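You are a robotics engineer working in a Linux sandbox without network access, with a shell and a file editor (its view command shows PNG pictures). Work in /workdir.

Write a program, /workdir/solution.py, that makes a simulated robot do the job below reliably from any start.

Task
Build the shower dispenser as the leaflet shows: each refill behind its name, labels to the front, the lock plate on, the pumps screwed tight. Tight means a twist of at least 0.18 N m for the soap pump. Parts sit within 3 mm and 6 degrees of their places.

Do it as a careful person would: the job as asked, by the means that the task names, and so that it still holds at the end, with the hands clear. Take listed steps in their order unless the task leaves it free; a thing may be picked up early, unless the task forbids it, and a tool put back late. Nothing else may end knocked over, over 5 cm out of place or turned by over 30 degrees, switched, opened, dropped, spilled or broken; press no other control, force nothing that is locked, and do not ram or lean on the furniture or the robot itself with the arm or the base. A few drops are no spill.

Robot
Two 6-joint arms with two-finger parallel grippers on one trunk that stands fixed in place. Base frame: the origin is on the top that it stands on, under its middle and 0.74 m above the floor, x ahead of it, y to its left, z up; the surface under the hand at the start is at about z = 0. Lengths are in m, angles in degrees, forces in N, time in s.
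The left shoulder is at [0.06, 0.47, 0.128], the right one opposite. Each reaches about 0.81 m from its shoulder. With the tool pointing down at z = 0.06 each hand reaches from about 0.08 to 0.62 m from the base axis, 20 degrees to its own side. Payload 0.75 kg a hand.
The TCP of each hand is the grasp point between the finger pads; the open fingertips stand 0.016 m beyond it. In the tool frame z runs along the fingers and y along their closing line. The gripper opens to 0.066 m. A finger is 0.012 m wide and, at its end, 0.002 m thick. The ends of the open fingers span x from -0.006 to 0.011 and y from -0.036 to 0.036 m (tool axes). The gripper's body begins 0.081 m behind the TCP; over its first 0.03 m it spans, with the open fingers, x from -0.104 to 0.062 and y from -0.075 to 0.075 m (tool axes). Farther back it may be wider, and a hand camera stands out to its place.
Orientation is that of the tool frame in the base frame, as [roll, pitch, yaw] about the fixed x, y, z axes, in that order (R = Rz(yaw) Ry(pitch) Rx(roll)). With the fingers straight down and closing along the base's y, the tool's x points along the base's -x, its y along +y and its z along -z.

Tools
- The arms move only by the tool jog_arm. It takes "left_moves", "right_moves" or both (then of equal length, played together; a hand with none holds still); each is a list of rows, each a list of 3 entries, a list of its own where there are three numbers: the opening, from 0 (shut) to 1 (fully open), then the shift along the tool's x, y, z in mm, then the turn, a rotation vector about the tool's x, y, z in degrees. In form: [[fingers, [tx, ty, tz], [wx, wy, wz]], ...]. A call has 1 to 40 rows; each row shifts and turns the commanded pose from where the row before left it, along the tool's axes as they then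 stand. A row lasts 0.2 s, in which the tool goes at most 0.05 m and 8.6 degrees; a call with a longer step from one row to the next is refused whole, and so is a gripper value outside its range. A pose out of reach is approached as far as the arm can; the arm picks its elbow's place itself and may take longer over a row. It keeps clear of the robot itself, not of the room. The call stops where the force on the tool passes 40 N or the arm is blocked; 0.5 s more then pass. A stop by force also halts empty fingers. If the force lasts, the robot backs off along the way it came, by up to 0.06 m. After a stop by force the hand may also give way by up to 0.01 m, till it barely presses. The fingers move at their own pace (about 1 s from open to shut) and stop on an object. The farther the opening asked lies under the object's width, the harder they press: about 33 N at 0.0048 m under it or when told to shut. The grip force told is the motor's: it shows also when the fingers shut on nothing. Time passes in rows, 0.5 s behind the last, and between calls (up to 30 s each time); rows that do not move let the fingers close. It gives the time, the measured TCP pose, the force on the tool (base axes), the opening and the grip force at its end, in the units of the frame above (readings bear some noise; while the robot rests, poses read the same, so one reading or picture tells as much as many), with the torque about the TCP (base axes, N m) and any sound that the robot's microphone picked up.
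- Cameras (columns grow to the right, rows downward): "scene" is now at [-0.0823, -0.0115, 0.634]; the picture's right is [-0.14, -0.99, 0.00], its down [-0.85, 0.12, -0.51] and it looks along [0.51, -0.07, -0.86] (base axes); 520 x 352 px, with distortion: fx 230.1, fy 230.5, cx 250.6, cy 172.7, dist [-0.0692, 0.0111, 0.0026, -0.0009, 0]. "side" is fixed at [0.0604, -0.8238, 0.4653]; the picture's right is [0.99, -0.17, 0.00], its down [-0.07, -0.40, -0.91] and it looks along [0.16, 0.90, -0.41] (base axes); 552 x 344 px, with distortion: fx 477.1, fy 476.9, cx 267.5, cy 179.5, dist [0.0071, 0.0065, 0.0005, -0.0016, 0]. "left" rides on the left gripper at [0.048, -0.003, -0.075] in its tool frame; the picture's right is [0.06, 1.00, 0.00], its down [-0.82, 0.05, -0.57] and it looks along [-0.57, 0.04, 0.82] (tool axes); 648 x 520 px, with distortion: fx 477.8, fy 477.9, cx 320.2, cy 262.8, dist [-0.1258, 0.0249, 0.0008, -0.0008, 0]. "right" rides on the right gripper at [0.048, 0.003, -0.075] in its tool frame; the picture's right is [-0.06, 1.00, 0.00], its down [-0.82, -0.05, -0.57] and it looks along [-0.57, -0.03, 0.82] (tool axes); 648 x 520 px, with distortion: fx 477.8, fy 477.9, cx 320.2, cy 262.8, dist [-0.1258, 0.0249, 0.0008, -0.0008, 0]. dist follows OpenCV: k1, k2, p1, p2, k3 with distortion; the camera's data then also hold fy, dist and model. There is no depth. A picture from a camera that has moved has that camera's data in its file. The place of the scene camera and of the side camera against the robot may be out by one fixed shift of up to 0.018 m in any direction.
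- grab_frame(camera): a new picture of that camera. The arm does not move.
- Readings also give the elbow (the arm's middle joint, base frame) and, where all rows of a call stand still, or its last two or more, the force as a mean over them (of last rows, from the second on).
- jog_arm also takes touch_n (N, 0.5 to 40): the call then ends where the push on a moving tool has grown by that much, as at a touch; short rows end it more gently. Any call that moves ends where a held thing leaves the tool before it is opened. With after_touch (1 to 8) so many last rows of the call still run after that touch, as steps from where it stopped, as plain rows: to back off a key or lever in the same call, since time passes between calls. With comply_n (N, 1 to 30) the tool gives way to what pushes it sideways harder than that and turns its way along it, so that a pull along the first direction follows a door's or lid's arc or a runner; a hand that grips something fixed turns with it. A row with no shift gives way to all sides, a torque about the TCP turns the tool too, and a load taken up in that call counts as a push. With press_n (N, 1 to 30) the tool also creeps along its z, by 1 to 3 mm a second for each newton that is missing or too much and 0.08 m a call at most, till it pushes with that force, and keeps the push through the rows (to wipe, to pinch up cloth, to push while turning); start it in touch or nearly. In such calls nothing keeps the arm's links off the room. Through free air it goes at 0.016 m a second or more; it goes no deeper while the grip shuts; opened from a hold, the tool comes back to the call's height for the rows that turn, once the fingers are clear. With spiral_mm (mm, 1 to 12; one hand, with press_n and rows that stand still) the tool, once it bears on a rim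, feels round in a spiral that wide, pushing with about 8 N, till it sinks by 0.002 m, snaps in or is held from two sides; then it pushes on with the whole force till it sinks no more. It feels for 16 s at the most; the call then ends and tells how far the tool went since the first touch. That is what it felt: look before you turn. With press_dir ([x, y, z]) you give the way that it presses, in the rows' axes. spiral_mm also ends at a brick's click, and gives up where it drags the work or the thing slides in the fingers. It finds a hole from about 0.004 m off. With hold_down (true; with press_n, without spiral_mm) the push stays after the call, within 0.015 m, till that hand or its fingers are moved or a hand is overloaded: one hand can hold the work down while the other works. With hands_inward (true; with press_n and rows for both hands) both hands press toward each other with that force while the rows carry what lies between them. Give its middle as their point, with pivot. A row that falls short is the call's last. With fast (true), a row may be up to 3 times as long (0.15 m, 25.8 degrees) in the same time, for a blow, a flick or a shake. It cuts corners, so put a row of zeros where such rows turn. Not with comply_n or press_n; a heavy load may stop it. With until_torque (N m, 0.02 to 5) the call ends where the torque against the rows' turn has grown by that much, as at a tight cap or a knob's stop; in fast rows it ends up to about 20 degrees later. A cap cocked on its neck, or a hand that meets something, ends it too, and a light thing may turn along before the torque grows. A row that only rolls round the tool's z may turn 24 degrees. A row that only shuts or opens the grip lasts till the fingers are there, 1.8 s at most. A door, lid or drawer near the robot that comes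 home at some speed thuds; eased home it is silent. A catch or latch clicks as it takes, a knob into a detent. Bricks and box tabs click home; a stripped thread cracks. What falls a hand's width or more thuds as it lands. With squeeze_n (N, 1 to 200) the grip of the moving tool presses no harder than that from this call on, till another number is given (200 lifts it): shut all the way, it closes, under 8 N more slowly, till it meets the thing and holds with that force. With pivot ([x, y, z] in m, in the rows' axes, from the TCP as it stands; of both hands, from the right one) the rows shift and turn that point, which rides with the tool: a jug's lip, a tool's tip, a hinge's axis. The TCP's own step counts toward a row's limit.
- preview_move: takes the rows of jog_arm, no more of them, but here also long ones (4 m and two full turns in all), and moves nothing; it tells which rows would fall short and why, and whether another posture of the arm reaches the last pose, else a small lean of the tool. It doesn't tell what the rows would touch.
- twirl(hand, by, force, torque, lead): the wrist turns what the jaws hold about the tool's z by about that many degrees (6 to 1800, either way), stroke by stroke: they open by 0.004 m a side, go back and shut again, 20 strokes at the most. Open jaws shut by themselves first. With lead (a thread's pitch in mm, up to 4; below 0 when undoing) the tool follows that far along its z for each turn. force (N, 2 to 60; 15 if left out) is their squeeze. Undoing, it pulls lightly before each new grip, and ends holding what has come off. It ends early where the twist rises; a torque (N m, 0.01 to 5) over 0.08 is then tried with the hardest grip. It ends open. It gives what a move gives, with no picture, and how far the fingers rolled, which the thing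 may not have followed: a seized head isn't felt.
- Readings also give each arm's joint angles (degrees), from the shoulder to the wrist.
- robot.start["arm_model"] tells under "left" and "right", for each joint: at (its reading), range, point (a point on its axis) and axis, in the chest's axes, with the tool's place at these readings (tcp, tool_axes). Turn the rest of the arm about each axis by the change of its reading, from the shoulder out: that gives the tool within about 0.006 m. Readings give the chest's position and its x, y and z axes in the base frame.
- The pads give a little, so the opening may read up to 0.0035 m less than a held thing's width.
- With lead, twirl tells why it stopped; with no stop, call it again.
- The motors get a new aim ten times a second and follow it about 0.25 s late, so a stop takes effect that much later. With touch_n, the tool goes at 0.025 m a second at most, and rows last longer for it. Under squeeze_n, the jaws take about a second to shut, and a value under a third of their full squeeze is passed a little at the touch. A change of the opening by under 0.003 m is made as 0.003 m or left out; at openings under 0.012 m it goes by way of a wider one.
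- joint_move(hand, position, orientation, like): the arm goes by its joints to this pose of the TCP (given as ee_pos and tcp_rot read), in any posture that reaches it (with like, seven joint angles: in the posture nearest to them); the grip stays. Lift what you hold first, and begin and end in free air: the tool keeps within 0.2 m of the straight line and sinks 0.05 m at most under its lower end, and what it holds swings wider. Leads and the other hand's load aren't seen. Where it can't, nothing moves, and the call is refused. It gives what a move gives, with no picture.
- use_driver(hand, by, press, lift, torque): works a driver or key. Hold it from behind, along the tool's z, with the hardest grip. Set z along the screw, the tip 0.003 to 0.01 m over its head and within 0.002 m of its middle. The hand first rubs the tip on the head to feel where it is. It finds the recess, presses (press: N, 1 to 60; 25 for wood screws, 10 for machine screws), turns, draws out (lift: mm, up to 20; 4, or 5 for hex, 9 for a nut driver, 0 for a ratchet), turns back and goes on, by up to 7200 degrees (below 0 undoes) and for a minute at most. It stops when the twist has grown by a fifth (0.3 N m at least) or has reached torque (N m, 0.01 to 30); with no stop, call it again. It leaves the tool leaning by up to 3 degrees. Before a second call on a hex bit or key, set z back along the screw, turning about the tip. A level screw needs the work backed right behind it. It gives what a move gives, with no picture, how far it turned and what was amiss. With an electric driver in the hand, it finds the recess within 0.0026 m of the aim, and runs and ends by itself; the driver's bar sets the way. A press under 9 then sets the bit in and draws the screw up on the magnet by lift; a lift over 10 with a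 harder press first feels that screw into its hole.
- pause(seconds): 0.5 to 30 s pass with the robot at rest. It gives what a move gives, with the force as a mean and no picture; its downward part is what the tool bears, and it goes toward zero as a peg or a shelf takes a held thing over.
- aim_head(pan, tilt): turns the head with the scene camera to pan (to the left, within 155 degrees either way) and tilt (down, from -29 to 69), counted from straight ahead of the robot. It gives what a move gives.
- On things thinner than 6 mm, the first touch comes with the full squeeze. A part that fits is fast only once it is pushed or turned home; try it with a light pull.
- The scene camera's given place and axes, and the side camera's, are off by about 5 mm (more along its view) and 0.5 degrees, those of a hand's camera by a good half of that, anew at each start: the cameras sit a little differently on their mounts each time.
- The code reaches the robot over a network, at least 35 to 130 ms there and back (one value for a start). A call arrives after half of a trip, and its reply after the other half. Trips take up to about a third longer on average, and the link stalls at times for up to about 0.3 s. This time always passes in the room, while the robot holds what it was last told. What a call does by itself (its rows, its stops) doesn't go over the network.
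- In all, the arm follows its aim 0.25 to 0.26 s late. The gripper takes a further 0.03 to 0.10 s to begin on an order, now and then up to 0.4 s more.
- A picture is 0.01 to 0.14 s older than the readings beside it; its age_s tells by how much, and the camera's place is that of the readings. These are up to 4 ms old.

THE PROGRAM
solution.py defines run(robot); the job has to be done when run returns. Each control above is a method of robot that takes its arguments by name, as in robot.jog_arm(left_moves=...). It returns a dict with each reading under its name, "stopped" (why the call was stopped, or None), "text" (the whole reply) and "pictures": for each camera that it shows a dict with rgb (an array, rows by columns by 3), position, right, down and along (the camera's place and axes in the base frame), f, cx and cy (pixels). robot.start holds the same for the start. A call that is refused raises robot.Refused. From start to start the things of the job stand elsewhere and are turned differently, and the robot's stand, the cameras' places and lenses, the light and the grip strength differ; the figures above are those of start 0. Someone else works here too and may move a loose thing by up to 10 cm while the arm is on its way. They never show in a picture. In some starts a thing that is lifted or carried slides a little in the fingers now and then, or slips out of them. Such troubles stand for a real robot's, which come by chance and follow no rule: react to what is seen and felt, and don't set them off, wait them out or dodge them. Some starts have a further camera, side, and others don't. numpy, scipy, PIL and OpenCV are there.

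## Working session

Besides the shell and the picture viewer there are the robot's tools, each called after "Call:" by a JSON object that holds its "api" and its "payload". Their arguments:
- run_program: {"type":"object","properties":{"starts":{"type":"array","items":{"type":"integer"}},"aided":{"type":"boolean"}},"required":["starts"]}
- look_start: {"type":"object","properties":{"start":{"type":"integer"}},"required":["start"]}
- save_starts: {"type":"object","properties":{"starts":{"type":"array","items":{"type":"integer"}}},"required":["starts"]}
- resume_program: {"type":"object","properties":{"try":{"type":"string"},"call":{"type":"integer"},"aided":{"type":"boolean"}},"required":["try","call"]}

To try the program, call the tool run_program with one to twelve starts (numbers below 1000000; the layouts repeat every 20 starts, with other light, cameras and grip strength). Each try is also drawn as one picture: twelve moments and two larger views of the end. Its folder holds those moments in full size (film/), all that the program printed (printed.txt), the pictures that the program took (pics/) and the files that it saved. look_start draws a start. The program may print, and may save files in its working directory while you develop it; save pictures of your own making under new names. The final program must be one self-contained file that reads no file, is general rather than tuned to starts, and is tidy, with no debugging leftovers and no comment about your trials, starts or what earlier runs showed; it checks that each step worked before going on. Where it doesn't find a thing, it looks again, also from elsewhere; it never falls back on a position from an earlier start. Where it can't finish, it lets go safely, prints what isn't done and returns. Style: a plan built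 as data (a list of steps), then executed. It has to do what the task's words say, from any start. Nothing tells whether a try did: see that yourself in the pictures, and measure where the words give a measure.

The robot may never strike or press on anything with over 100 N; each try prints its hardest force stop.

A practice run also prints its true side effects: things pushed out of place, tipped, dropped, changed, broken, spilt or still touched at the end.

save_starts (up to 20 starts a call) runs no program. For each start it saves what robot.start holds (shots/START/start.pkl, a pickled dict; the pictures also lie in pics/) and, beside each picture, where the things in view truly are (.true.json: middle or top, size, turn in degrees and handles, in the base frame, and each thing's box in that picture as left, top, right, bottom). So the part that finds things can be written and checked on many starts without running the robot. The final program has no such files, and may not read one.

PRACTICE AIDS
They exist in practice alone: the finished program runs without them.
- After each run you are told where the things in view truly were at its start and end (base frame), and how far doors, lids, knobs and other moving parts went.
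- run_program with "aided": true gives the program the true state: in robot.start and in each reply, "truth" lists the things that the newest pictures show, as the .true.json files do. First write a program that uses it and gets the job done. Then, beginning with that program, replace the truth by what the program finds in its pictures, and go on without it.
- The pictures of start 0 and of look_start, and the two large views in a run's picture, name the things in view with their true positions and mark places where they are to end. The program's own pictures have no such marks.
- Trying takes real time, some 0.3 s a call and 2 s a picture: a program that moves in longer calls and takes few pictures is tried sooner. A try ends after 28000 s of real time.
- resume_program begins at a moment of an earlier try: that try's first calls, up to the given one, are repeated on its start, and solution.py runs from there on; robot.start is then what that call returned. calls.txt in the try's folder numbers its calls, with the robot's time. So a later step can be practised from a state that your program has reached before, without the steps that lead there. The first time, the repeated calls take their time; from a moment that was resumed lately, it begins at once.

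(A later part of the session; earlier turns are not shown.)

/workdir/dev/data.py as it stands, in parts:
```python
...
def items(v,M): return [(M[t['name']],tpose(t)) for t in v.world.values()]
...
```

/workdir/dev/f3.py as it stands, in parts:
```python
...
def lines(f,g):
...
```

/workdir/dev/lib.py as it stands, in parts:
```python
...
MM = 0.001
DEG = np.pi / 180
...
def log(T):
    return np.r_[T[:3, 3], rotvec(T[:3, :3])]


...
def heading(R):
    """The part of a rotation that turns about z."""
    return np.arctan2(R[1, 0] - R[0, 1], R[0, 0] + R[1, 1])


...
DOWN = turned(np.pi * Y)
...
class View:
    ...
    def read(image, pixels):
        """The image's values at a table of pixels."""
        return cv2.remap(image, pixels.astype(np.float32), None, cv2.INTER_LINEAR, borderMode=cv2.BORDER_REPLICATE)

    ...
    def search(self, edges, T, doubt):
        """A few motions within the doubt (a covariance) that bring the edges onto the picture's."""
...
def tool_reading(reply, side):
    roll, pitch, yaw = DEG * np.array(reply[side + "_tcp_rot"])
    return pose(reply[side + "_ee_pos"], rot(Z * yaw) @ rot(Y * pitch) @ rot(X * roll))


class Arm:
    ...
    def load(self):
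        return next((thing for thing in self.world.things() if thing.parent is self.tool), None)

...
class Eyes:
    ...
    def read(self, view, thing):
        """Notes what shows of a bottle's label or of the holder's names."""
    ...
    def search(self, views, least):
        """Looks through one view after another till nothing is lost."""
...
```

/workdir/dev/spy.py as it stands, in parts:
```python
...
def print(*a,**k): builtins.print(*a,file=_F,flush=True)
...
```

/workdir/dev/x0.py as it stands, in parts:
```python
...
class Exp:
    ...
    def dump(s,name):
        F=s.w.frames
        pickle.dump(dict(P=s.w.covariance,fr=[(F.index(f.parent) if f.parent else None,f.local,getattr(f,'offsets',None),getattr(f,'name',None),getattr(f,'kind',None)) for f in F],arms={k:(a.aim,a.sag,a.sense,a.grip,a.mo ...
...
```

```bash
cd /workdir && cat dev/dbg.py dev/spy.py dev/replay.py; sed -n 1,60p runs/035_start253/spy.txt | cut -c1-200
```

```text
import pickle,time,traceback
np.set_printoptions(precision=2,suppress=True,linewidth=200)
OFF={'dispenser holder':(0,0,.07),'shampoo refill':(0,0,.06),'conditioner refill':(0,0,.06),'body wash refill':(0,0,.06),'lock plate':(0,0,.003),'soap pump':(0,-.0065,.058),'pump stand':(0,0,.037)}
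def tpose(t):
    R=rot(Z*DEG*t['yaw']); return pose(np.array(t['centre'])-R@OFF[t['name']],R)
def md(d): return np.r_[d[:3]/MM,d[3:]/DEG]
class Logged:
    def __init__(s,robot): s.r=robot; s.start=robot.start; s.Refused=robot.Refused; s.log=[('start',{},robot.start)]; s.truth=robot.start.get('truth')
    def __getattr__(s,name):
        def f(**k):
            o=getattr(s.r,name)(**k); s.log.append((name,k,o))
            if name=='grab_frame' and 'truth' in o: s.truth=o['truth']
            if o.get('stopped'): print('  #',len(s.log)-1,name,'STOP',o['stopped'])
            for l in o.get('text','').split('\n'):
                if 'sound' in l.lower() or 'heard' in l.lower(): print('  #',len(s.log)-1,l)
            return o
        return f
    def save(s,pics=True):
        for n,k,o in s.log:
            for p in o.get('pictures',{}).values(): p['rgb']=np.asarray(p['rgb'],np.uint8) if pics and 'rgb' in p else None
        pickle.dump(s.log,open('log.pkl','wb'))
def draw(view,world,scale=1.5):
    im=(255*view.light[...,::-1]**(.6/2.2)).astype(np.uint8)
    im=cv2.resize(im,None,fx=scale,fy=scale,interpolation=cv2.INTER_CUBIC)
    for t in world.things():
        if not len(t.shape.table): continue
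        e=view.outline(t.shape,world.relation(t,view.camera)[0],world.screens(view,t))
        for u in e['pixels']: cv2.circle(im,tuple(np.round(((u+.5)*scale-.5)*8).astype(int)),8,(0,0,255),-1,cv2.LINE_AA,3)
    return im
import builtins
_F=open('spy.txt','w')
def print(*a,**k): builtins.print(*a,file=_F,flush=True)
NAMES={'holder':'dispenser holder','plate':'lock plate','pump':'soap pump','stand':'pump stand'}
def _err(th):
    n=NAMES.get(th.kind,th.name+' refill'); ts=[t for t in (_R.truth or []) if t['name']==n]
    if not ts: return ''
    c=apply(th.pose(),OFF[n]); t=min(ts,key=lambda t:np.linalg.norm(c-t['centre'])); per=90 if th.kind=='bottle' else 360 if th.kind=='pump' else 180
    return '{%.1f %.1f %.1f %.1f t%.0f/%d}'%(*((c-t['centre'])/MM),(heading(th.pose())/DEG-t['yaw']+per/2)%per-per/2,angle_between(th.pose()[:3,2],Z)/DEG,t['tilt'])
def _n(): return '#%d'%(len(_R.log)-1)
def spy(cls,name,after=None,before=None):
    f=getattr(cls,name); static=isinstance(cls.__dict__[name],staticmethod)
    def g(*a,**k):
        if before: before(*a,**k)
        o=f(*a,**k)
        if after: after(o,*a,**k)
        return o
    setattr(cls,name,staticmethod(g) if static else g)
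def _track(o,s,view,doubted=()):
    print(_n(),'  see',' '.join('%s%s %.2f%s'%('*'*(t in doubted),t.name[:5],v,_err(t) if t in doubted else '') for t,v in o.items()))
    cv2.imwrite('v%03d.jpg'%(len(_R.log)-1),draw(view,s.room,1))
spy(Eyes,'track',_track)
spy(Eyes,'detect',lambda o,s,v,t,c=False:print(_n(),'  detect',t.name+'+'*c,'%.2f'%o[0],o[1] and (o[1].parent and o[1].parent.name,apply(v.camera.pose()@o[2]['pose'],t.shape.centre())/MM,'askew'*(o[1].sigma is ASKEW),round(angle_between((v.camera.pose()@o[2]['pose'])[:3,2],Z)/DEG))))
spy(Hands,'shed',None,lambda s,a,t:print(_n(),'SHED',t.name))
spy(Job,'take',lambda o,s,st:o or print('FAILED',st.name),lambda s,st:print(_n(),'t=%.0f cpu=%.0f'%(max(o.get('time_s',0) for _,_,o in _R.log[-9:]),time.process_time()),'STEP',st.name))
spy(Job,'assembly_plan',None,lambda s:print(' signs',s.eyes.signs,'ink',{b.name:{f:np.round(v,2).tolist() for f,v in i.items()} for b,i in s.room.ink.items()},'offsets',[a.joints.offsets/DEG for a in s.arms]))
spy(Hands,'pick',lambda o,s,a,t,g:print(_n(),'  picked',a.opening,'in hand',md(log(g@t.local))),lambda s,a,t,g:print(_n(),' pick',t.name,a.side,'tilt %.0f'%(angle_between(g[:3,2],-Z)/DEG)))
spy(Hands,'set_down',lambda o,s,a,t,p:print(_n(),'  set',md(log(inv(p.pose())@t.pose()))),lambda s,a,t,p:print(_n(),' set_down',t.name,'on',p.parent and p.parent.name,p.pose()[:3,3]/MM))
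spy(Hands,'lower',lambda o,a,t,T,d:print(_n(),'  lowered',md(log(inv(T)@t.pose())),a.reply[a.side+'_ft_force']),lambda a,t,T,d:print(_n(),'  lower from',md(log(inv(T)@t.pose()))))
_lk=Eyes.look
def _look(s,arm,*sub):
    th=arm.load(); a=th and th.local
    o=_lk(s,arm,*sub)
    if th and (np.linalg.norm(apply(inv(th.local),PAD)-apply(inv(a),PAD))>.0025 or apart(a,th.local)[1]>4*DEG): print(_n(),'SLID',th.name,(apply(inv(th.local),PAD)-apply(inv(a),PAD))/MM,'%.0f'%(apart(a,th.local)[1]/DEG))
    return o
Eyes.look=_look
spy(Eyes,'peek',None,lambda s,a,b:print(_n(),'  peek'))
spy(World,'vagueness',lambda o,*a:print(_n(),'  vague %.2f'%(o/MM)))
spy(Hands,'twist',lambda o,a:_TW.append(round(float(o),2)))
_TW=[]
def _screw(o,s,b):
    print(_n(),'  stroke',[a.side for a in s.arms if not a.parked],'now %.0f'%s.screwed(b),'guess %.0f'%s.threads[b].turn,'z %.1f'%(s.room.pump_on(b).local[2,3]/MM),'tight',s.threads[b].tight,_TW); _TW.clear()
spy(Hands,'screw',_screw)
spy(Hands,'review',lambda o,s,b:print(_n(),'  REVIEW',b.name[:4],'%.1f sd %.1f'%(s.screwed(b)-s.threads[b].end,s.room.doubt(s.room.pump_on(b),b)[5,5]**.5/DEG),s.threads[b].tight))
_run=run
def run(robot):
    global _R
    _R=Logged(robot)
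    try: _run(_R)
    except Exception: traceback.print_exc(file=_F); builtins.print('CRASH')
    finally:
        _R.save(False); print('END calls',len(_R.log),'cpu %.0f'%time.process_time()); _F.close(); builtins.print(*open('spy.txt').read().split('\n')[-3:])
# offline replay of a run: load(dir) gives the log with pictures; upto(L, call) gives the job. LIB=020 uses that run's code.
import sys,glob,os,pickle; sys.path.insert(0,'/workdir/dev')
if os.environ.get('LIB'): exec(open('/workdir/dev/old/%s.py'%os.environ['LIB']).read().split('\nimport pickle,time')[0])
else: from lib import *
exec(open('/workdir/dev/dbg.py').read())
class Stop(BaseException): pass
class Pic(dict):
    def __getitem__(s,k):
        return cv2.imread(dict.__getitem__(s,'file'))[...,::-1].copy() if k=='rgb' else dict.__getitem__(s,k)
def load(d):
    d=glob.glob('/workdir/runs/'+d)[0]
    L=pickle.load(open(d+'/log.pkl','rb'))
    fs=sorted(glob.glob(d+'/pics/*.png'),key=lambda f:int(os.path.basename(f).split('_')[0]))
    fs=[f for f in fs if not os.path.basename(f).startswith('000')]
    for c in L[0][2]['pictures']: L[0][2]['pictures'][c]=Pic(L[0][2]['pictures'][c],file=f'{d}/pics/000_{c}.png')
    i=0
    for n,k,o in L:
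        if n=='grab_frame':
            assert k['camera'] in os.path.basename(fs[i]),(fs[i],k)
            o['pictures'][k['camera']]=Pic(o['pictures'][k['camera']],file=fs[i]); i+=1
    return L
class Replay:
    class Refused(Exception): pass
    def __init__(s,L,stop=1e9): s.L=L; s.start=L[0][2]; s.i=0; s.stop=stop
    def __getattr__(s,name):
        def f(**k):
            s.i+=1
            if s.i>s.stop or s.i>=len(s.L) or s.L[s.i][0]!=name or k.get('camera')!=s.L[s.i][1].get('camera'):
                print('replay ends at',s.i,name); raise Stop
            return s.L[s.i][2]
        return f
def upto(L,stop):
    jobs=[]; init=Job.__init__
    def hook(s,r): init(s,r); jobs.append(s)
    Job.__init__=hook
    try: run(Replay(L,stop))
    except Stop: pass
    finally: Job.__init__=init
    return jobs[0]
#0 t=0 cpu=0 STEP see the right fingers
#6   see 
#6   detect leaflet 0.86 (None, array([647.04,  59.36, 115.01]), '', 29)
#6   detect holder 0.89 (None, array([407.11, -59.02,  67.26]), '', 0)
#6   detect pump stand 0.80 (None, array([ 263.89, -316.94,   37.81]), '', 1)
#6   detect shampoo 0.60 (None, array([466.58, 149.19,  57.71]), '', 2)
#6   detect body wash 0.83 (None, array([241.37, 170.89,  58.81]), '', 1)
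#6   detect conditioner 0.85 (None, array([377.89, 217.96,  56.89]), '', 1)
#6   detect lock plate 0.73 (None, array([222.55, -34.46,  18.01]), '', 1)
#6   detect pump 0.87 ('pump stand', array([ 311.29, -363.64,   67.96]), '', 2)
#6   detect pump 0.84 ('pump stand', array([ 257.45, -324.7 ,   68.59]), '', 2)
#6   detect pump 0.83 ('pump stand', array([ 204.31, -285.28,   71.36]), '', 1)
#8   see condi 0.83 pump 0.87 pump 0.86 pump 0.88 holde 0.90 lock  0.76 pump  0.80 body  0.77
#8   detect shampoo 0.59 (None, array([464.12, 151.19,  58.45]), '', 2)
#10   see pump  0.82 body  0.75 condi 0.84 pump 0.88 pump 0.85 pump 0.86 holde 0.89 lock  0.78
#10   detect shampoo 0.49 (None, array([464.77, 151.28,  59.78]), '', 2)
#12   see condi 0.93 body  0.90 holde 0.87
#12   detect shampoo 0.83 (None, array([462.61, 150.11,  57.48]), '', 0)
#13 t=71 cpu=79 STEP see the left fingers
#14 t=71 cpu=79 STEP look over the pumps
#17   see holde 0.89 pump 0.78 pump 0.77 pump 0.92 *pump  0.92{-0.8 0.6 0.1 0.8 t0/0}
#19   see holde 0.89 pump 0.80 pump 0.86 *pump  0.79{-0.1 -1.0 0.2 0.9 t0/0} pump 0.66
#19 t=86 cpu=84 STEP look over the holder
#21   see *holde 0.92{-3.5 1.0 -0.2 0.2 t0/0} shamp 0.84
#23   see *holde 0.91{-3.5 1.0 -0.2 0.2 t0/0}
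#23 t=93 cpu=85 STEP look over the holder
#28   see *holde 0.91{-3.1 0.7 -0.2 0.2 t0/0}
#30   see *holde 0.97{-3.2 0.9 -0.1 0.2 t0/0}
#30 t=106 cpu=86 STEP read the names
#35   see *holde 0.77{-2.2 1.0 -0.2 0.2 t0/0} lock  0.85 body  0.79
#35 t=119 cpu=87 STEP find the shampoo label
#37   see *shamp 0.79{-1.5 2.2 -0.1 0.6 t0/0} holde 0.79 condi 0.76
#42   see holde 0.65 lock  0.95 *shamp 0.81{-2.1 1.0 -0.0 0.2 t0/0} pump  0.56
#42 t=135 cpu=89 STEP find the body wash label
#44   see *body  0.90{-3.1 -0.6 -0.1 0.4 t0/0} lock  0.94 condi 0.77
#46   see *body  0.86{-3.1 -0.6 -0.1 0.4 t0/0} lock  0.97
#48   see *body  0.90{-3.2 -0.6 -0.1 0.4 t0/0} lock  0.86 pump  0.73 pump 0.52 pump 0.68 holde 0.94 pump 0.71 condi 0.97
#48 t=147 cpu=90 STEP find the conditioner label
#51   see *condi 0.83{-3.8 -0.1 0.1 0.5 t0/0} body  0.86 shamp 0.91
 signs {0: {0: 'conditioner', 80: 'body wash'}, 3.141592653589793: {-80: 'conditioner', 0: 'conditioner', 80: 'conditioner'}} ink {'shampoo': {0: [0.0], 3: [0.0], 1: [0.0]}, 'body wash': {0: [0.0, 0.0
#51 t=156 cpu=91 STEP put the shampoo behind its name
#51  pick shampoo left tilt 0
#56   see *shamp 0.89{-2.8 0.2 -0.0 0.1 t0/0}
#58   see lock  0.75 pump  0.75 body  0.74 condi 0.79 shamp 0.77 pump 0.83 pump 0.85 pump 0.86 holde 0.85
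#61   see *shamp 0.89{-1.9 -0.0 0.1 0.0 t0/0}
#66   see *shamp 0.93{-2.9 -0.6 1.3 -0.1 t1/1}
#66   picked 0.0475 in hand [-0.1   0.22  0.61  0.15 -0.33 -0.13]
#66  set_down shampoo on None [440. 360.   0.]
  # 67 jog_arm STOP stopped in row 3 (left hand): the held thing left the tool; the commanded pose is now the measured one
put the shampoo behind its name: the shampoo slipped out of the fingers
#73   detect shampoo 0.53 (None, array([482.57, 151.16,  18.46]), '', 92)
#75   see lock  0.74 pump  0.80 body  0.75 condi 0.82 pump 0.84 pump 0.87 pump 0.87 holde 0.90
#75   detect shampoo 0.57 (None, array([440.5 , 143.98,  61.52]), '', 1)
#77   see pump  0.84 body  0.78 condi 0.85 pump 0.87 pump 0.89 pump 0.86 holde 0.90 lock  0.75
#77   detect shampoo 0.54 (None, array([481.24, 154.23,  21.36]), '', 90)
#80   see holde 0.64
#80   detect shampoo+ 0.85 (None, array([442.13, 145.63,  60.65]), '', 0)
#83   see holde 0.93 *shamp 0.83{-1.2 -0.7 -0.1 -0.3 t0/0} condi 0.81
#88   see holde 0.64 lock  0.95 *shamp 0.89{-1.3 -0.9 -0.0 -0.1 t0/0} pump  0.66 condi 0.83
#90   see holde 0.89 *shamp 0.88{-1.0 -0.9 -0.0 0.2 t0/0} condi 0.85 pump  0.79 lock  0.89
```

```bash
cd /workdir && export OMP_NUM_THREADS=1 && for r in 023 024 027 028 029 030 031 032 033 034 035; do echo -n "$r: "; cat runs/${r}_start*/spy.txt 2>/dev/null | grep 'stroke.*tight True' | grep -o 'now [0-9]*' | awk '{print $2-728}' | sort -n | tr '\n' ' '; echo; done; timeout 500 python tmp/late.py > tmp/late.txt; wc -l tmp/late.txt; grep -E ' 03[345]_' tmp/late.txt | cut -c1-140 | awk 'NR%3==0 || $1>5'
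```

```text
023: -112 -1 0 0 0 0 0 0 1 1 1 1 2 2 2 20 78 
024: -15 -2 -1 -1 -1 0 0 0 0 0 0 0 1 1 1 2 16 16 16 17 18 21 57 88 
027: -3 -1 -1 -1 -1 0 0 0 0 0 0 0 1 1 2 13 14 15 16 16 17 17 63 
028: -3 -2 -1 0 0 0 0 0 0 0 0 0 0 0 0 0 0 0 0 1 1 1 1 1 2 16 17 17 17 19 
029: -1 -1 -1 -1 0 0 0 0 0 0 0 0 1 1 1 14 15 16 17 17 18 19 32 35 
030: -2 -2 -1 -1 -1 -1 -1 0 0 0 0 0 0 0 0 0 0 0 0 1 1 1 4 15 15 15 16 16 16 17 17 17 18 18 19 34 50 57 
031: -3 -2 -2 -1 -1 0 0 0 0 0 0 0 0 0 0 0 0 0 0 0 0 1 1 1 2 3 13 16 17 17 18 18 18 19 19 20 21 
032: -3 -2 -2 -1 -1 -1 -1 -1 -1 0 0 0 0 0 0 0 0 0 0 0 0 0 0 0 0 0 1 1 1 1 1 2 2 2 15 15 15 175 
033: -6 -1 -1 -1 -1 0 0 0 0 0 0 0 0 0 0 0 0 0 0 0 0 0 1 1 1 1 1 1 2 2 15 15 15 17 76 118 
034: -2 -1 -1 -1 -1 -1 -1 0 0 0 0 0 0 0 0 0 0 0 0 0 0 1 1 1 15 17 18 18 18 18 35 44 48 108 142 173 
035: -2 -1 -1 -1 -1 -1 -1 -1 -1 -1 0 0 0 0 0 0 0 0 0 0 0 0 0 0 0 1 1 2 3 16 16 16 17 17 18 18 18 
329 tmp/late.txt
-2 035_start247 493 r 110 t0 off0.3 y8 110 t0 off0.7 y8 110 t0 off0.3 y8 F 10.0 4.5 19.6 lean 2
-1 033_start218 354 r 110 t0 off0.4 y8 110 t0 off0.4 y8 110 t0 off0.4 y8 F 0.2 0.0 31.9 lean 5
-1 034_start227 257 l 110 t0 off0.7 y8 110 t0 off0.7 y8 110 t0 off0.7 y8 F 2.1 4.6 32.7 lean 3
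-1 034_start237 509 r 110 t0 off0.5 y8 110 t0 off0.5 y8 110 t0 off0.5 y8 F 6.0 2.2 33.3 lean 2
-1 035_start238 374 r 110 t0 off0.4 y7 110 t0 off0.4 y7 110 t0 off0.4 y7 F 11.1 5.3 20.8 lean 4
-1 035_start241 394 l 110 t0 off0.6 y9 110 t1 off0.6 y9 110 t1 off0.6 y9 F 2.1 -0.6 33.0 lean 7
-1 035_start250 392 r 110 t0 off0.7 y8 110 t0 off0.7 y8 110 t0 off0.7 y8 F 5.1 2.0 33.0 lean 3
0 033_start207 368 l 110 t0 off0.2 y7 110 t0 off0.2 y7 110 t0 off0.2 y7 F 1.9 0.0 33.4 lean 3
0 033_start213 319 l 110 t0 off0.5 y7 110 t0 off0.5 y7 110 t0 off0.5 y7 F 3.5 -0.6 33.3 lean 10
0 033_start214 316 r 110 t0 off0.8 y8 110 t0 off0.8 y8 110 t0 off0.8 y8 F -0.5 0.6 31.2 lean 32
0 033_start215 497 r 110 t0 off0.6 y8 110 t0 off0.6 y8 110 t0 off0.6 y8 F -0.4 0.7 33.3 lean 1
0 033_start219 253 l 110 t0 off0.6 y7 110 t0 off0.6 y7 110 t1 off1.0 y8 F -0.3 1.5 28.3 lean 2
0 033_start225 364 l 110 t0 off0.4 y8 110 t0 off0.4 y8 110 t0 off0.4 y8 F 3.9 1.0 32.6 lean 3
0 034_start230 578 r 110 t0 off0.9 y7 110 t0 off0.9 y7 110 t0 off0.9 y7 F 1.5 5.7 33.0 lean 3
0 034_start232 338 l 110 t0 off0.7 y9 110 t0 off0.7 y9 111 t1 off0.7 y9 F 0.1 7.3 33.0 lean 2
0 034_start233 505 r 110 t0 off0.5 y8 110 t0 off0.5 y8 110 t0 off0.5 y8 F -0.3 -1.1 29.3 lean 3
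0 034_start236 454 r 110 t0 off0.9 y8 110 t0 off0.9 y8 110 t0 off0.7 y8 F 1.2 3.4 32.9 lean 0
0 035_start238 474 r 110 t0 off0.4 y8 110 t0 off0.8 y8 110 t0 off0.8 y8 F 11.3 2.4 21.1 lean 5
0 035_start241 525 r 110 t0 off0.5 y8 110 t0 off1.1 y8 110 t0 off1.1 y8 F 6.6 4.7 33.1 lean 4
0 035_start246 473 r 110 t0 off0.8 y-5 110 t0 off0.7 y-5 110 t0 off0.8 y-5 F 12.2 3.1 33.0 lean 3
0 035_start253 395 l 110 t0 off0.5 y8 110 t1 off1.1 y8 110 t1 off1.1 y8 F 6.5 -4.2 32.7 lean 10
0 035_start256 446 r 110 t0 off0.7 y8 110 t0 off1.0 y8 110 t0 off1.0 y8 F 11.9 7.1 33.2 lean 1
1 033_start208 631 r 110 t0 off0.6 y8 110 t0 off0.6 y8 110 t0 off0.6 y8 F 2.6 0.2 28.9 lean 5
1 033_start218 453 r 110 t0 off0.8 y8 110 t0 off0.8 y8 110 t0 off0.8 y8 F 3.3 1.3 31.7 lean 5
1 034_start229 437 r 110 t0 off0.5 y8 110 t0 off0.5 y8 110 t0 off0.5 y8 F 2.1 6.1 22.2 lean 0
1 035_start253 563 r 110 t0 off0.5 y9 110 t0 off1.0 y9 110 t0 off1.1 y8 F 7.7 6.3 32.8 lean 3
2 035_start250 484 r 110 t0 off0.5 y7 110 t0 off0.7 y8 110 t0 off0.7 y8 F 11.0 6.2 32.9 lean 3
15 033_start209 404 l 110 t0 off0.5 y9 110 t0 off0.5 y9 110 t0 off0.6 y8 F -1.0 6.9 21.7 lean 2
15 033_start209 546 r 110 t0 off0.8 y11 110 t0 off0.8 y11 110 t0 off0.8 y11 F 2.3 0.6 22.4 lean 0
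15 033_start219 362 l 110 t0 off0.5 y7 110 t0 off0.5 y7 112 t0 off0.6 y8 F 0.5 -0.4 28.1 lean 21
15 034_start226 424 r 110 t0 off0.9 y9 110 t0 off0.9 y9 111 t0 off0.5 y9 F 0.7 2.7 20.5 lean 3
16 035_start248 310 l 110 t0 off0.6 y8 110 t0 off0.6 y8 110 t0 off0.6 y8 F 9.2 2.8 21.9 lean 5
16 035_start248 438 l 110 t0 off0.6 y8 112 t0 off0.6 y8 110 t1 off0.6 y7 F 6.1 2.2 22.0 lean 5
16 035_start253 664 r 110 t0 off0.5 y9 110 t0 off0.5 y8 110 t0 off0.5 y8 F 10.0 2.9 32.8 lean 3
17 033_start219 517 r 110 t0 off0.6 y9 110 t0 off0.6 y9 110 t0 off0.6 y9 F -0.5 -0.3 27.8 lean 2
17 034_start228 301 l 110 t0 off0.7 y9 110 t0 off0.7 y9 110 t0 off0.8 y9 F 0.3 1.3 33.3 lean 4
17 035_start254 430 r 110 t0 off0.8 y8 110 t0 off0.8 y8 110 t1 off0.8 y8 F 4.7 5.0 24.0 lean 3
17 035_start256 320 r 110 t0 off0.7 y7 110 t0 off0.7 y7 110 t0 off1.0 y7 F 5.2 0.2 32.9 lean 1
18 034_start228 555 r 110 t0 off0.6 y8 110 t0 off0.6 y8 110 t0 off0.8 y8 F 0.4 1.6 32.8 lean 5
18 034_start233 313 l 110 t0 off0.5 y8 110 t0 off0.5 y8 112 t0 off0.5 y8 F -0.2 -0.3 30.2 lean 10
18 034_start234 621 r 110 t0 off0.8 y9 110 t0 off0.8 y9 110 t0 off0.8 y9 F 0.5 3.0 32.4 lean 3
18 034_start236 246 l 110 t0 off0.7 y8 110 t0 off0.7 y8 110 t0 off0.9 y8 F -0.7 4.5 32.9 lean 3
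18 035_start250 273 l 110 t0 off0.7 y7 110 t0 off0.7 y7 110 t0 off1.5 y8 F 2.6 1.0 33.0 lean 3
18 035_start257 261 r 110 t0 off0.4 y8 110 t0 off0.6 y8 110 t0 off0.4 y8 F 0.6 1.7 33.1 lean 2
18 035_start257 478 r 110 t0 off0.4 y8 110 t0 off1.0 y8 110 t0 off1.0 y8 F 8.5 5.2 32.7 lean 2
35 034_start228 415 l 110 t0 off0.7 y9 110 t0 off0.7 y9 110 t0 off0.7 y9 F -0.4 2.4 32.9 lean 4
44 034_start230 341 l 110 t0 off0.7 y7 110 t0 off0.7 y7 112 t1 off0.7 y7 F 0.2 3.8 32.7 lean 3
48 034_start237 377 r 110 t0 off0.5 y8 110 t0 off0.5 y8 110 t0 off0.7 y8 F 0.0 4.5 32.6 lean 2
76 033_start208 464 l 110 t0 off0.8 y8 110 t0 off0.8 y8 110 t0 off0.8 y8 F 0.6 4.1 28.6 lean 4
108 034_start227 362 l 110 t0 off0.7 y8 110 t0 off0.7 y8 110 t0 off0.4 y9 F 0.3 -9.8 32.3 lean 3
118 033_start207 476 r 110 t0 off0.3 y8 110 t0 off0.3 y8 110 t0 off0.3 y8 F 0.2 1.8 32.5 lean 2
142 034_start227 544 r 110 t0 off0.7 y8 110 t0 off0.7 y8 110 t0 off0.3 y8 F 0.0 -4.0 32.2 lean 2
173 034_start234 291 r 110 t0 off0.8 y8 110 t0 off0.8 y8 113 t0 off0.3 y8 F 0.8 -4.6 33.1 lean 32
```

```bash
cd /workdir && export OMP_NUM_THREADS=1 && cat > tmp/late2.py <<'E'
exec(open('/workdir/dev/replay.py').read())
import re
cases=[]
for d in sorted(glob.glob('/workdir/runs/02[34789]_start*')+glob.glob('/workdir/runs/03[0-5]_start*')):
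    if not os.path.exists(d+'/log.pkl'): continue
    L=pickle.load(open(d+'/log.pkl','rb')); lines=open(d+'/spy.txt').read().split('\n')
    for s in [i for i,l in enumerate(lines) if 'STEP screw the' in l]:
        n=int(lines[s].split()[0][1:]); end=None; bad=False
        for l in lines[s+1:]:
            if 'STEP' in l: break
            if 'set_down' in l: bad=True
            m=re.search(r'now (\S+) guess.*tight True',l)
            if m: end=int(m[1])
        k=next((i for i in range(n,len(L)) if 'until_torque' in L[i][1]),None)
        lo=[i for i in range(s-1,max(s-40,0),-1) if 'lower from' in lines[i]]
        if end is None or k is None or bad or not lo: continue
        a=int(lines[lo[0]].split()[0][1:]); b=int(next(l for l in lines[lo[0]:] if 'lowered' in l).split()[0][1:])
        keep=[(i,L[i][0],L[i][1],{x:y for x,y in L[i][2].items() if x not in('pictures','text')}) for i in range(a,k+1)]
        cases.append(dict(late=end-728,run=d.split('/')[-1],a=a,b=b,n=n,k=k,calls=keep,lines=lines[lo[0]:s+12]))
pickle.dump(cases,open('tmp/cases.pkl','wb')); print(len(cases))
E
python tmp/late2.py; cat > tmp/late3.py <<'E'
import sys,pickle; sys.path.insert(0,'/workdir/dev')
from lib import *
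cases=pickle.load(open('tmp/cases.pkl','rb'))
def show(c):
    print('==',c['run'],'late',c['late'],c['a'],c['b'],c['n'],c['k'])
    p=None
    for i,name,k,o in c['calls'][::-1]:
        if name=='jog_arm': side='left' if 'left_moves' in k else 'right'; p=np.array(o[side+'_ee_pos']); break
    for i,name,k,o in c['calls']:
        if i<c['b']-4 or name!='jog_arm': continue
        side='left' if 'left_moves' in k else 'right'; T=tool_reading(o,side)
        t=min((t for t in o['truth'] if t['name']=='soap pump'),key=lambda t:np.linalg.norm((p-t['centre'])[:2]),default=None)
        print(i,side[0],'g%.2f'%k[side+'_moves'][0][0],'z%.1f'%(T[2,3]/MM),'yaw%.1f'%(heading(T[:3,:3]@DOWN[:3,:3].T)/DEG),'F',o[side+'_ft_force'],'Tz',o[side+'_ft_torque'][2],t and (t['centre'],t['yaw'],t['tilt']))
if __name__=='__main__':
    for c in cases:
        if (c['run'],c['k']) in (('035_start248',310),('035_start257',261),('035_start238',374),('035_start256',446)): show(c)
E
python tmp/late3.py
```

```text
329
== 035_start238 late -1 346 360 364 374
356 r g0.00 z164.8 yaw63.0 F [1.2, 2.6, 2.3] Tz 0.01 ([0.323, -0.032, 0.123], -60.0, 1)
357 r g0.00 z158.8 yaw63.1 F [-2.4, -3.6, 0.2] Tz -0.04 ([0.322, -0.032, 0.117], -59.0, 0)
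358 r g0.00 z154.4 yaw63.1 F [1.1, -1.1, 3.1] Tz 0.11 ([0.322, -0.031, 0.113], -59.0, 1)
359 r g0.00 z151.8 yaw63.0 F [3.7, 4.2, 9.3] Tz 0.13 ([0.322, -0.03, 0.11], -59.0, 1)
360 r g0.00 z151.6 yaw62.8 F [4.0, 3.4, 9.8] Tz 0.04 ([0.322, -0.031, 0.11], -60.0, 0)
362 r g0.74 z147.0 yaw62.7 F [0.6, 0.8, 1.5] Tz -0.06 ([0.322, -0.031, 0.11], -60.0, 0)
363 r g0.74 z196.1 yaw63.4 F [-0.4, 1.0, -4.6] Tz 0.06 ([0.322, -0.031, 0.11], -60.0, 0)
365 r g0.74 z245.7 yaw63.9 F [-5.1, -8.4, -5.2] Tz 0.08 ([0.322, -0.031, 0.11], -60.0, 0)
366 r g0.74 z243.0 yaw-141.1 F [-6.1, -9.4, -5.3] Tz -0.07 ([0.322, -0.031, 0.11], -60.0, 0)
367 r g0.74 z191.9 yaw-141.4 F [7.1, 10.4, 4.9] Tz -0.06 ([0.322, -0.031, 0.11], -60.0, 0)
369 r g0.74 z202.0 yaw-141.4 F [-2.3, -3.3, -3.5] Tz -0.1 ([0.322, -0.031, 0.11], -60.0, 0)
370 r g0.74 z156.2 yaw-142.1 F [7.5, 11.1, 1.7] Tz 0.12 ([0.322, -0.031, 0.11], -60.0, 0)
371 r g0.74 z153.3 yaw-142.2 F [-3.0, -3.1, 0.2] Tz 0.08 ([0.322, -0.031, 0.11], -60.0, 0)
372 r g0.00 z152.1 yaw-142.4 F [-2.7, -4.6, -0.6] Tz 0.07 ([0.322, -0.03, 0.11], -60.0, 0)
373 r g0.00 z151.9 yaw-142.5 F [4.1, 4.8, 11.1] Tz 0.03 ([0.322, -0.03, 0.11], -60.0, 0)
374 r g0.00 z149.2 yaw-68.5 F [6.7, 8.3, 5.3] Tz 0.17 ([0.329, -0.034, 0.108], 14.0, 0)
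== 035_start248 late 16 266 293 297 310
289 r g0.00 z160.1 yaw-159.3 F [-1.1, -2.0, 3.2] Tz 0.09 ([0.371, 0.11, 0.117], -87.0, 1)
290 r g0.00 z160.1 yaw-159.4 F [-1.5, 0.2, 3.5] Tz -0.06 ([0.371, 0.11, 0.117], -87.0, 1)
291 r g0.00 z155.7 yaw-160.1 F [-0.2, 1.2, 2.4] Tz -0.03 ([0.373, 0.109, 0.112], -87.0, 0)
292 r g0.00 z153.4 yaw-159.8 F [1.0, 5.5, 2.7] Tz -0.09 ([0.373, 0.109, 0.11], -87.0, 0)
293 r g0.00 z153.4 yaw-159.8 F [1.8, 8.0, 4.9] Tz -0.02 ([0.373, 0.109, 0.11], -87.0, 0)
295 r g0.74 z151.3 yaw-160.0 F [0.0, -3.3, 0.0] Tz 0.07 ([0.374, 0.109, 0.11], -87.0, 0)
296 r g0.74 z176.8 yaw-160.2 F [3.0, 13.7, -0.8] Tz 0.1 ([0.374, 0.109, 0.11], -87.0, 0)
298 l g0.74 z279.3 yaw-14.7 F [0.4, 0.7, 0.1] Tz -0.05 ([0.374, 0.109, 0.11], -87.0, 0)
299 r g0.74 z290.6 yaw-162.1 F [-1.3, -10.8, -4.1] Tz 0.07 ([0.374, 0.109, 0.11], -87.0, 0)
300 r g0.74 z288.0 yaw14.9 F [3.7, 2.1, 3.7] Tz 0.06 ([0.374, 0.109, 0.11], -87.0, 0)
301 r g0.74 z280.0 yaw13.8 F [0.3, -0.8, 2.1] Tz 0.09 ([0.374, 0.109, 0.11], -87.0, 0)
302 l g0.74 z282.5 yaw40.4 F [-8.8, 10.5, -8.8] Tz -0.09 ([0.374, 0.109, 0.11], -87.0, 0)
303 l g0.74 z197.1 yaw42.4 F [8.4, -9.2, 2.9] Tz 0.03 ([0.374, 0.109, 0.11], -87.0, 0)
305 l g0.74 z201.6 yaw42.2 F [-7.3, 7.6, -4.2] Tz -0.05 ([0.374, 0.109, 0.11], -87.0, 0)
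306 l g0.74 z149.7 yaw42.6 F [3.7, -2.8, 2.8] Tz -0.07 ([0.374, 0.109, 0.11], -87.0, 0)
307 l g0.74 z150.3 yaw42.6 F [5.9, -7.4, 0.5] Tz -0.07 ([0.374, 0.109, 0.11], -87.0, 0)
308 l g0.00 z150.4 yaw42.7 F [3.8, -5.8, -0.2] Tz -0.02 ([0.374, 0.109, 0.11], -87.0, 0)
309 l g0.00 z150.3 yaw42.8 F [3.9, -4.9, 9.2] Tz -0.05 ([0.374, 0.109, 0.11], -87.0, 0)
310 l g0.00 z148.0 yaw148.0 F [5.2, -6.1, 2.8] Tz 0.1 ([0.382, 0.103, 0.108], 17.0, 1)
== 035_start256 late 0 420 434 438 446
430 r g0.00 z163.7 yaw144.7 F [1.3, -0.1, 3.0] Tz 0.07 ([0.32, -0.119, 0.126], 101.0, 0)
431 r g0.00 z156.9 yaw144.7 F [0.6, 1.0, 3.6] Tz 0.05 ([0.319, -0.119, 0.12], 101.0, 0)
432 r g0.00 z151.2 yaw144.7 F [0.1, 0.7, 2.1] Tz -0.1 ([0.32, -0.119, 0.114], 101.0, 0)
433 r g0.00 z147.2 yaw144.7 F [0.5, 2.9, 9.2] Tz -0.01 ([0.32, -0.119, 0.11], 101.0, 0)
434 r g0.00 z147.0 yaw144.7 F [-1.0, 1.0, 13.5] Tz -0.02 ([0.32, -0.119, 0.11], 101.0, 0)
436 r g0.74 z147.5 yaw144.7 F [-0.9, -3.1, -1.1] Tz 0.0 ([0.32, -0.12, 0.11], 101.0, 0)
437 r g0.74 z194.2 yaw144.4 F [-0.1, -1.2, -4.0] Tz -0.01 ([0.32, -0.12, 0.11], 101.0, 0)
439 r g0.74 z239.2 yaw144.0 F [-4.2, -8.3, -4.6] Tz 0.0 ([0.32, -0.12, 0.11], 101.0, 0)
440 r g0.74 z238.1 yaw-139.9 F [5.7, 9.6, 3.3] Tz -0.04 ([0.32, -0.12, 0.11], 101.0, 0)
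441 r g0.74 z199.7 yaw-140.0 F [5.8, 7.4, 3.2] Tz 0.06 ([0.32, -0.12, 0.11], 101.0, 0)
443 r g0.74 z149.6 yaw-140.0 F [1.0, -0.5, 1.9] Tz 0.08 ([0.32, -0.12, 0.11], 101.0, 0)
444 r g0.00 z148.2 yaw-140.1 F [1.1, 0.0, 3.9] Tz 0.13 ([0.32, -0.119, 0.11], 101.0, 0)
445 r g0.00 z148.1 yaw-140.1 F [1.7, 1.2, 11.9] Tz 0.05 ([0.32, -0.119, 0.11], 101.0, 0)
446 r g0.00 z145.8 yaw-65.6 F [4.5, 5.0, 7.1] Tz 0.13 ([0.313, -0.114, 0.108], 176.0, 0)
== 035_start257 late 18 234 248 252 261
244 r g0.00 z160.5 yaw-156.3 F [0.1, 2.9, 3.3] Tz 0.01 ([0.303, 0.012, 0.123], 100.0, 0)
245 r g0.00 z155.7 yaw-156.4 F [0.7, 0.3, 1.9] Tz 0.03 ([0.303, 0.012, 0.119], 100.0, 1)
246 r g0.00 z150.4 yaw-156.3 F [1.3, 0.8, 2.2] Tz -0.09 ([0.303, 0.012, 0.113], 100.0, 0)
247 r g0.00 z147.1 yaw-156.0 F [1.9, 3.6, 7.9] Tz -0.01 ([0.303, 0.012, 0.11], 100.0, 0)
248 r g0.00 z147.0 yaw-156.0 F [1.6, 4.4, 10.3] Tz -0.03 ([0.303, 0.012, 0.11], 100.0, 0)
250 r g0.74 z147.0 yaw-156.1 F [0.8, 0.9, 1.3] Tz -0.01 ([0.303, 0.012, 0.11], 100.0, 0)
251 r g0.74 z193.6 yaw-156.1 F [0.4, 0.2, -3.8] Tz -0.06 ([0.303, 0.012, 0.11], 100.0, 0)
253 r g0.74 z241.8 yaw-156.6 F [-3.5, -10.2, -4.3] Tz -0.07 ([0.303, 0.012, 0.11], 100.0, 0)
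254 r g0.74 z239.4 yaw-134.8 F [-3.6, -8.4, -3.3] Tz -0.05 ([0.303, 0.012, 0.11], 100.0, 0)
255 r g0.74 z200.4 yaw-134.8 F [-1.1, -2.6, 0.6] Tz -0.03 ([0.303, 0.012, 0.11], 100.0, 0)
257 r g0.74 z141.3 yaw-134.6 F [2.0, 5.1, 1.5] Tz -0.03 ([0.303, 0.012, 0.11], 100.0, 0)
258 r g0.74 z146.6 yaw-134.4 F [2.0, 4.9, -1.7] Tz -0.01 ([0.303, 0.012, 0.11], 100.0, 0)
259 r g0.00 z147.1 yaw-134.4 F [1.5, 0.4, 0.2] Tz -0.06 ([0.303, 0.012, 0.11], 100.0, 0)
260 r g0.00 z146.7 yaw-134.3 F [4.5, 7.1, 0.6] Tz -0.08 ([0.302, 0.012, 0.11], 100.0, 0)
261 r g0.00 z144.4 yaw-52.7 F [2.5, 6.0, 1.7] Tz 0.08 ([0.296, 0.017, 0.108], -179.0, 0)
```

```bash
cd /workdir && export OMP_NUM_THREADS=1 && cat > tmp/late4.py <<'E'
exec(open('tmp/late3.py').read().split("if __name__")[0])
for c in cases:
    if c['late']<-4:
        show(c); print('\n'.join(l[:170] for l in c['lines'] if ' see ' not in l))
E
python tmp/late4.py; grep -h 'stroke.*tight True' runs/035_start25*/spy.txt | cut -c1-190 | head -14
```

```text
== 023_start9 late -112 1099 1112 1116 1133
1108 r g0.00 z167.5 yaw39.4 F [-0.2, 0.7, 3.4] Tz -0.04 ([0.316, 0.036, 0.131], -145.0, 0)
1109 r g0.00 z159.9 yaw39.4 F [0.3, 1.9, 3.2] Tz -0.07 ([0.317, 0.036, 0.124], -145.0, 0)
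1110 r g0.00 z152.1 yaw39.4 F [0.3, 0.4, 3.2] Tz -0.08 ([0.317, 0.036, 0.116], -145.0, 0)
1111 r g0.00 z146.3 yaw39.5 F [-1.2, 0.7, 5.0] Tz -0.07 ([0.317, 0.037, 0.11], -145.0, 0)
1112 r g0.00 z146.2 yaw39.8 F [-2.0, 0.2, 8.7] Tz -0.07 ([0.317, 0.037, 0.11], -145.0, 0)
1114 r g0.74 z146.2 yaw39.8 F [0.4, 1.6, 0.6] Tz 0.01 ([0.317, 0.037, 0.11], -145.0, 0)
1115 r g0.74 z177.9 yaw39.6 F [3.0, 7.6, -2.2] Tz 0.05 ([0.317, 0.037, 0.11], -145.0, 0)
1117 r g0.74 z278.8 yaw39.8 F [0.9, 0.6, -4.1] Tz 0.0 ([0.317, 0.037, 0.11], -145.0, 0)
1118 r g0.74 z280.3 yaw14.2 F [4.9, 2.6, 2.6] Tz -0.14 ([0.317, 0.037, 0.11], -145.0, 0)
1119 r g0.74 z276.8 yaw14.8 F [0.6, -1.3, 2.3] Tz -0.07 ([0.317, 0.037, 0.11], -145.0, 0)
1120 l g0.74 z278.9 yaw39.5 F [-5.6, 10.6, -6.8] Tz -0.11 ([0.317, 0.037, 0.11], -145.0, 0)
1121 l g0.74 z198.8 yaw40.1 F [1.6, -1.3, 2.9] Tz 0.07 ([0.317, 0.037, 0.11], -145.0, 0)
1123 l g0.74 z194.6 yaw116.1 F [7.2, -11.7, 3.9] Tz -0.05 ([0.317, 0.037, 0.11], -145.0, 0)
1124 l g0.74 z194.7 yaw116.1 F [6.4, -11.8, 3.0] Tz -0.1 ([0.317, 0.037, 0.11], -145.0, 0)
1125 l g0.74 z144.4 yaw116.6 F [5.9, -9.5, 0.6] Tz 0.01 ([0.317, 0.037, 0.11], -145.0, 0)
1126 l g0.74 z148.8 yaw116.6 F [-1.2, 0.4, -3.4] Tz -0.08 ([0.317, 0.037, 0.11], -145.0, 0)
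1127 l g0.74 z149.1 yaw116.6 F [-0.4, 0.1, -3.9] Tz -0.13 ([0.317, 0.037, 0.11], -145.0, 0)
1128 l g0.74 z149.5 yaw116.7 F [2.3, -2.8, -1.9] Tz -0.08 ([0.317, 0.037, 0.11], -145.0, 0)
1129 l g0.74 z149.7 yaw116.8 F [3.3, -6.3, -0.5] Tz 0.04 ([0.317, 0.037, 0.11], -145.0, 0)
1130 l g0.74 z147.8 yaw116.8 F [6.5, -9.8, 1.5] Tz -0.06 ([0.317, 0.037, 0.11], -145.0, 0)
1131 l g0.74 z151.2 yaw116.8 F [-4.2, 8.1, -2.1] Tz 0.05 ([0.317, 0.037, 0.11], -145.0, 0)
1132 l g0.00 z152.0 yaw116.3 F [-4.9, 7.5, -0.4] Tz 0.05 ([0.317, 0.037, 0.11], -145.0, 0)
1133 l g0.00 z149.5 yaw-145.8 F [5.3, -8.4, 4.4] Tz 0.16 ([0.316, 0.027, 0.108], -47.0, 0)
#1099   lower from [-0.66  0.6  93.13 -0.23  0.55  2.51]
#1112   lowered [ 1.86 -1.73 -0.57 -0.73 -0.48  0.17] [-2.0, 0.2, 8.7]
#1116   set [ 0.03 -0.94  1.06 -1.96 -0.78  8.13]
#1116 t=1620 cpu=243 STEP screw the conditioner pump tight
#1136   stroke ['left'] now 147 guess 262 z 36.2 tight False []
#1153   stroke ['left'] now 446 guess 446 z 33.3 tight False []
  # 1163 jog_arm STOP stopped in row 26 (left hand): the torque grew by the amount asked; the commanded pose is now the measured one
#1166   stroke ['left'] now 616 guess 623 z 31.7 tight False []
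== 024_start10 late -15 282 295 299 310
291 r g0.00 z158.0 yaw-74.6 F [2.7, 2.0, 3.2] Tz -0.01 ([0.347, 0.054, 0.12], -101.0, 1)
292 r g0.00 z154.7 yaw-74.6 F [2.2, 1.7, 4.1] Tz -0.02 ([0.348, 0.054, 0.117], -101.0, 1)
293 r g0.00 z151.9 yaw-74.7 F [2.0, 1.6, 2.5] Tz -0.01 ([0.348, 0.054, 0.114], -101.0, 1)
294 r g0.00 z148.0 yaw-74.7 F [1.8, 0.4, 4.7] Tz -0.05 ([0.347, 0.055, 0.11], -101.0, 0)
295 r g0.00 z148.2 yaw-74.7 F [3.1, 1.2, 7.6] Tz -0.01 ([0.347, 0.056, 0.11], -101.0, 0)
297 r g0.74 z148.2 yaw-74.7 F [-1.3, 0.2, 0.3] Tz -0.02 ([0.347, 0.055, 0.11], -101.0, 0)
298 r g0.74 z186.0 yaw-74.5 F [9.9, 10.0, 0.3] Tz -0.1 ([0.347, 0.055, 0.11], -101.0, 0)
300 l g0.74 z279.5 yaw-14.7 F [0.8, 0.3, 1.0] Tz -0.01 ([0.347, 0.055, 0.11], -101.0, 0)
301 r g0.74 z287.3 yaw-73.3 F [-10.4, -10.5, -8.0] Tz 0.05 ([0.347, 0.055, 0.11], -101.0, 0)
302 r g0.74 z281.7 yaw16.9 F [6.4, 3.0, 4.6] Tz -0.07 ([0.347, 0.055, 0.11], -101.0, 0)
303 r g0.74 z278.0 yaw16.4 F [-4.9, -3.1, -5.3] Tz 0.1 ([0.347, 0.055, 0.11], -101.0, 0)
304 l g0.74 z279.4 yaw27.0 F [-6.7, 11.3, -7.9] Tz -0.06 ([0.347, 0.055, 0.11], -101.0, 0)
305 l g0.74 z196.4 yaw26.6 F [0.7, -1.1, 4.4] Tz 0.03 ([0.347, 0.055, 0.11], -101.0, 0)
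307 l g0.74 z144.6 yaw25.8 F [6.5, -10.5, 1.5] Tz 0.01 ([0.347, 0.055, 0.11], -101.0, 0)
308 l g0.74 z145.5 yaw25.8 F [7.4, -11.2, 2.5] Tz 0.06 ([0.347, 0.055, 0.11], -101.0, 0)
309 l g0.00 z145.7 yaw25.8 F [6.1, -8.9, -0.2] Tz 0.08 ([0.347, 0.056, 0.11], -101.0, 0)
310 l g0.00 z143.2 yaw138.1 F [0.8, -0.9, 0.9] Tz 0.13 ([0.355, 0.048, 0.108], 10.0, 0)
#282   lower from [-0.48  0.68 94.81 -0.21 -0.   -0.16]
#295   lowered [-1.8  -0.42  1.63  0.2   0.62  0.07] [3.1, 1.2, 7.6]
#299   set [ 0.42 -0.49  0.93 -0.34  0.33  0.51]
#299 t=462 cpu=91 STEP screw the shampoo pump tight
#313   stroke ['left'] now 249 guess 248 z 37.3 tight False []
#325   stroke ['left'] now 563 guess 564 z 33.8 tight False []
#338   stroke ['left'] now 700 guess 700 z 33.6 tight False []
== 033_start225 late -6 959 972 976 987
968 r g0.00 z165.9 yaw-160.0 F [0.4, 0.6, 2.2] Tz -0.04 ([0.245, -0.04, 0.127], 77.0, 2)
969 r g0.00 z159.1 yaw-160.1 F [1.5, 1.6, 2.9] Tz -0.08 ([0.245, -0.04, 0.121], 77.0, 2)
970 r g0.00 z153.8 yaw-160.0 F [-0.2, -0.4, 2.5] Tz -0.06 ([0.245, -0.04, 0.115], 77.0, 2)
971 r g0.00 z149.3 yaw-159.9 F [0.9, -1.5, 5.6] Tz -0.1 ([0.245, -0.041, 0.11], 78.0, 1)
972 r g0.00 z148.9 yaw-159.9 F [3.1, 2.6, 12.5] Tz -0.08 ([0.246, -0.041, 0.11], 78.0, 0)
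974 r g0.74 z144.5 yaw-159.6 F [0.2, -0.2, 2.6] Tz -0.1 ([0.246, -0.041, 0.11], 78.0, 0)
975 r g0.74 z194.2 yaw-159.6 F [0.1, 2.3, -3.3] Tz -0.06 ([0.246, -0.041, 0.11], 78.0, 0)
977 r g0.74 z203.1 yaw-152.9 F [-2.6, -7.7, -2.4] Tz -0.04 ([0.246, -0.041, 0.11], 78.0, 0)
979 r g0.74 z156.0 yaw-152.6 F [0.6, 1.9, 12.8] Tz -0.02 ([0.246, -0.041, 0.11], 78.0, 0)
980 r g0.74 z155.8 yaw-152.5 F [-0.3, -2.3, 10.2] Tz -0.1 ([0.246, -0.041, 0.11], 78.0, 0)
981 r g0.74 z155.5 yaw-152.5 F [-1.7, -4.8, 12.8] Tz -0.08 ([0.246, -0.041, 0.11], 78.0, 0)
982 r g0.74 z155.2 yaw-152.5 F [-0.3, -4.9, 14.7] Tz -0.01 ([0.246, -0.041, 0.11], 78.0, 0)
983 r g0.74 z155.0 yaw-152.5 F [1.1, -0.1, 19.6] Tz 0.0 ([0.246, -0.041, 0.11], 78.0, 0)
984 r g0.74 z154.7 yaw-152.4 F [0.4, -4.7, 18.0] Tz -0.04 ([0.246, -0.041, 0.11], 78.0, 0)
985 r g0.74 z154.4 yaw-152.5 F [3.1, 1.3, 23.3] Tz 0.05 ([0.246, -0.041, 0.11], 78.0, 0)
986 r g0.00 z154.1 yaw-153.1 F [1.4, -7.1, 25.2] Tz -0.08 ([0.249, -0.047, 0.112], 80.0, 4)
987 r g0.00 z149.9 yaw97.9 F [1.4, 4.3, 15.6] Tz 0.09 ([0.236, -0.046, 0.109], -29.0, 0)
#959   lower from [ 3.11 -3.13 93.71  0.04  0.23 -0.87]
#972   lowered [ 0.91 -1.86  0.66 -0.62 -0.73 -0.12] [3.1, 2.6, 12.5]
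#976   set [-0.37  0.3   0.86  0.59  0.93  1.39]
#976 t=1591 cpu=286 STEP screw the shampoo pump tight
screw the shampoo pump tight: the arm fell short
screw the shampoo pump tight: the pump is turned otherwise than it seemed
#1016   stroke ['right'] now 617 guess 619 z 34.4 tight False []
#1030   stroke ['right'] now 700 guess 700 z 32.6 tight False []
#343   stroke ['left'] now 746 guess 744 z 33.0 tight True [0.48, 0.62, 0.74, 0.65, 0.64, 0.59]
#439   stroke ['right'] now 727 guess 728 z 32.9 tight True [0.13, 0.13, 0.18, 0.11, 0.15, 0.19, 0.15, 0.11, 0.15, 0.2, 0.38, 0.51]
#533   stroke ['right'] now 730 guess 728 z 32.9 tight True [0.18, 0.12, 0.11, 0.09, 0.14, 0.16, 0.19, 0.16, 0.22, 0.22, 0.26, 0.41, 0.55]
#512   stroke ['left'] now 728 guess 728 z 33.5 tight True [0.16, 0.2, 0.2, 0.19, 0.18, 0.19, 0.18, 0.15, 0.19, 0.17, 0.31, 0.46, 0.48]
#616   stroke ['right'] now 729 guess 728 z 32.5 tight True [0.1, 0.12, 0.11, 0.15, 0.16, 0.1, 0.11, 0.08, 0.22, 0.24, 0.37, 0.55]
#738   stroke ['right'] now 744 guess 742 z 33.2 tight True [0.52, 0.61, 0.66, 0.66, 0.66, 0.61]
#382   stroke ['right'] now 727 guess 728 z 33.6 tight True [0.08, 0.15, 0.1, 0.15, 0.14, 0.15, 0.15, 0.1, 0.13, 0.14, 0.29, 0.2, 0.3, 0.14, 0.24, 0.33, 0.32, 0.41, 0.46]
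#500   stroke ['right'] now 745 guess 744 z 32.9 tight True [0.54, 0.57, 0.52, 0.44, 0.43, 0.34]
#597   stroke ['right'] now 728 guess 728 z 33.7 tight True [0.1, 0.12, 0.1, 0.11, 0.11, 0.08, 0.14, 0.12, 0.13, 0.11, 0.34, 0.46]
#278   stroke ['left'] now 728 guess 728 z 31.7 tight True [0.09, 0.09, 0.12, 0.14, 0.08, 0.12, 0.12, 0.14, 0.15, 0.18, 0.35, 0.59]
#399   stroke ['right'] now 745 guess 745 z 32.5 tight True [0.54, 0.72, 0.74, 0.68, 0.58, 0.51]
#492   stroke ['right'] now 728 guess 728 z 33.3 tight True [0.14, 0.12, 0.13, 0.1, 0.13, 0.14, 0.13, 0.11, 0.17, 0.17, 0.34, 0.53]
#340   stroke ['right'] now 746 guess 743 z 33.3 tight True [0.52, 0.57, 0.71, 0.66, 0.58, 0.45]
#432   stroke ['right'] now 728 guess 728 z 33.5 tight True [0.11, 0.09, 0.11, 0.07, 0.1, 0.09, 0.16, 0.11, 0.11, 0.21, 0.31, 0.41]
```

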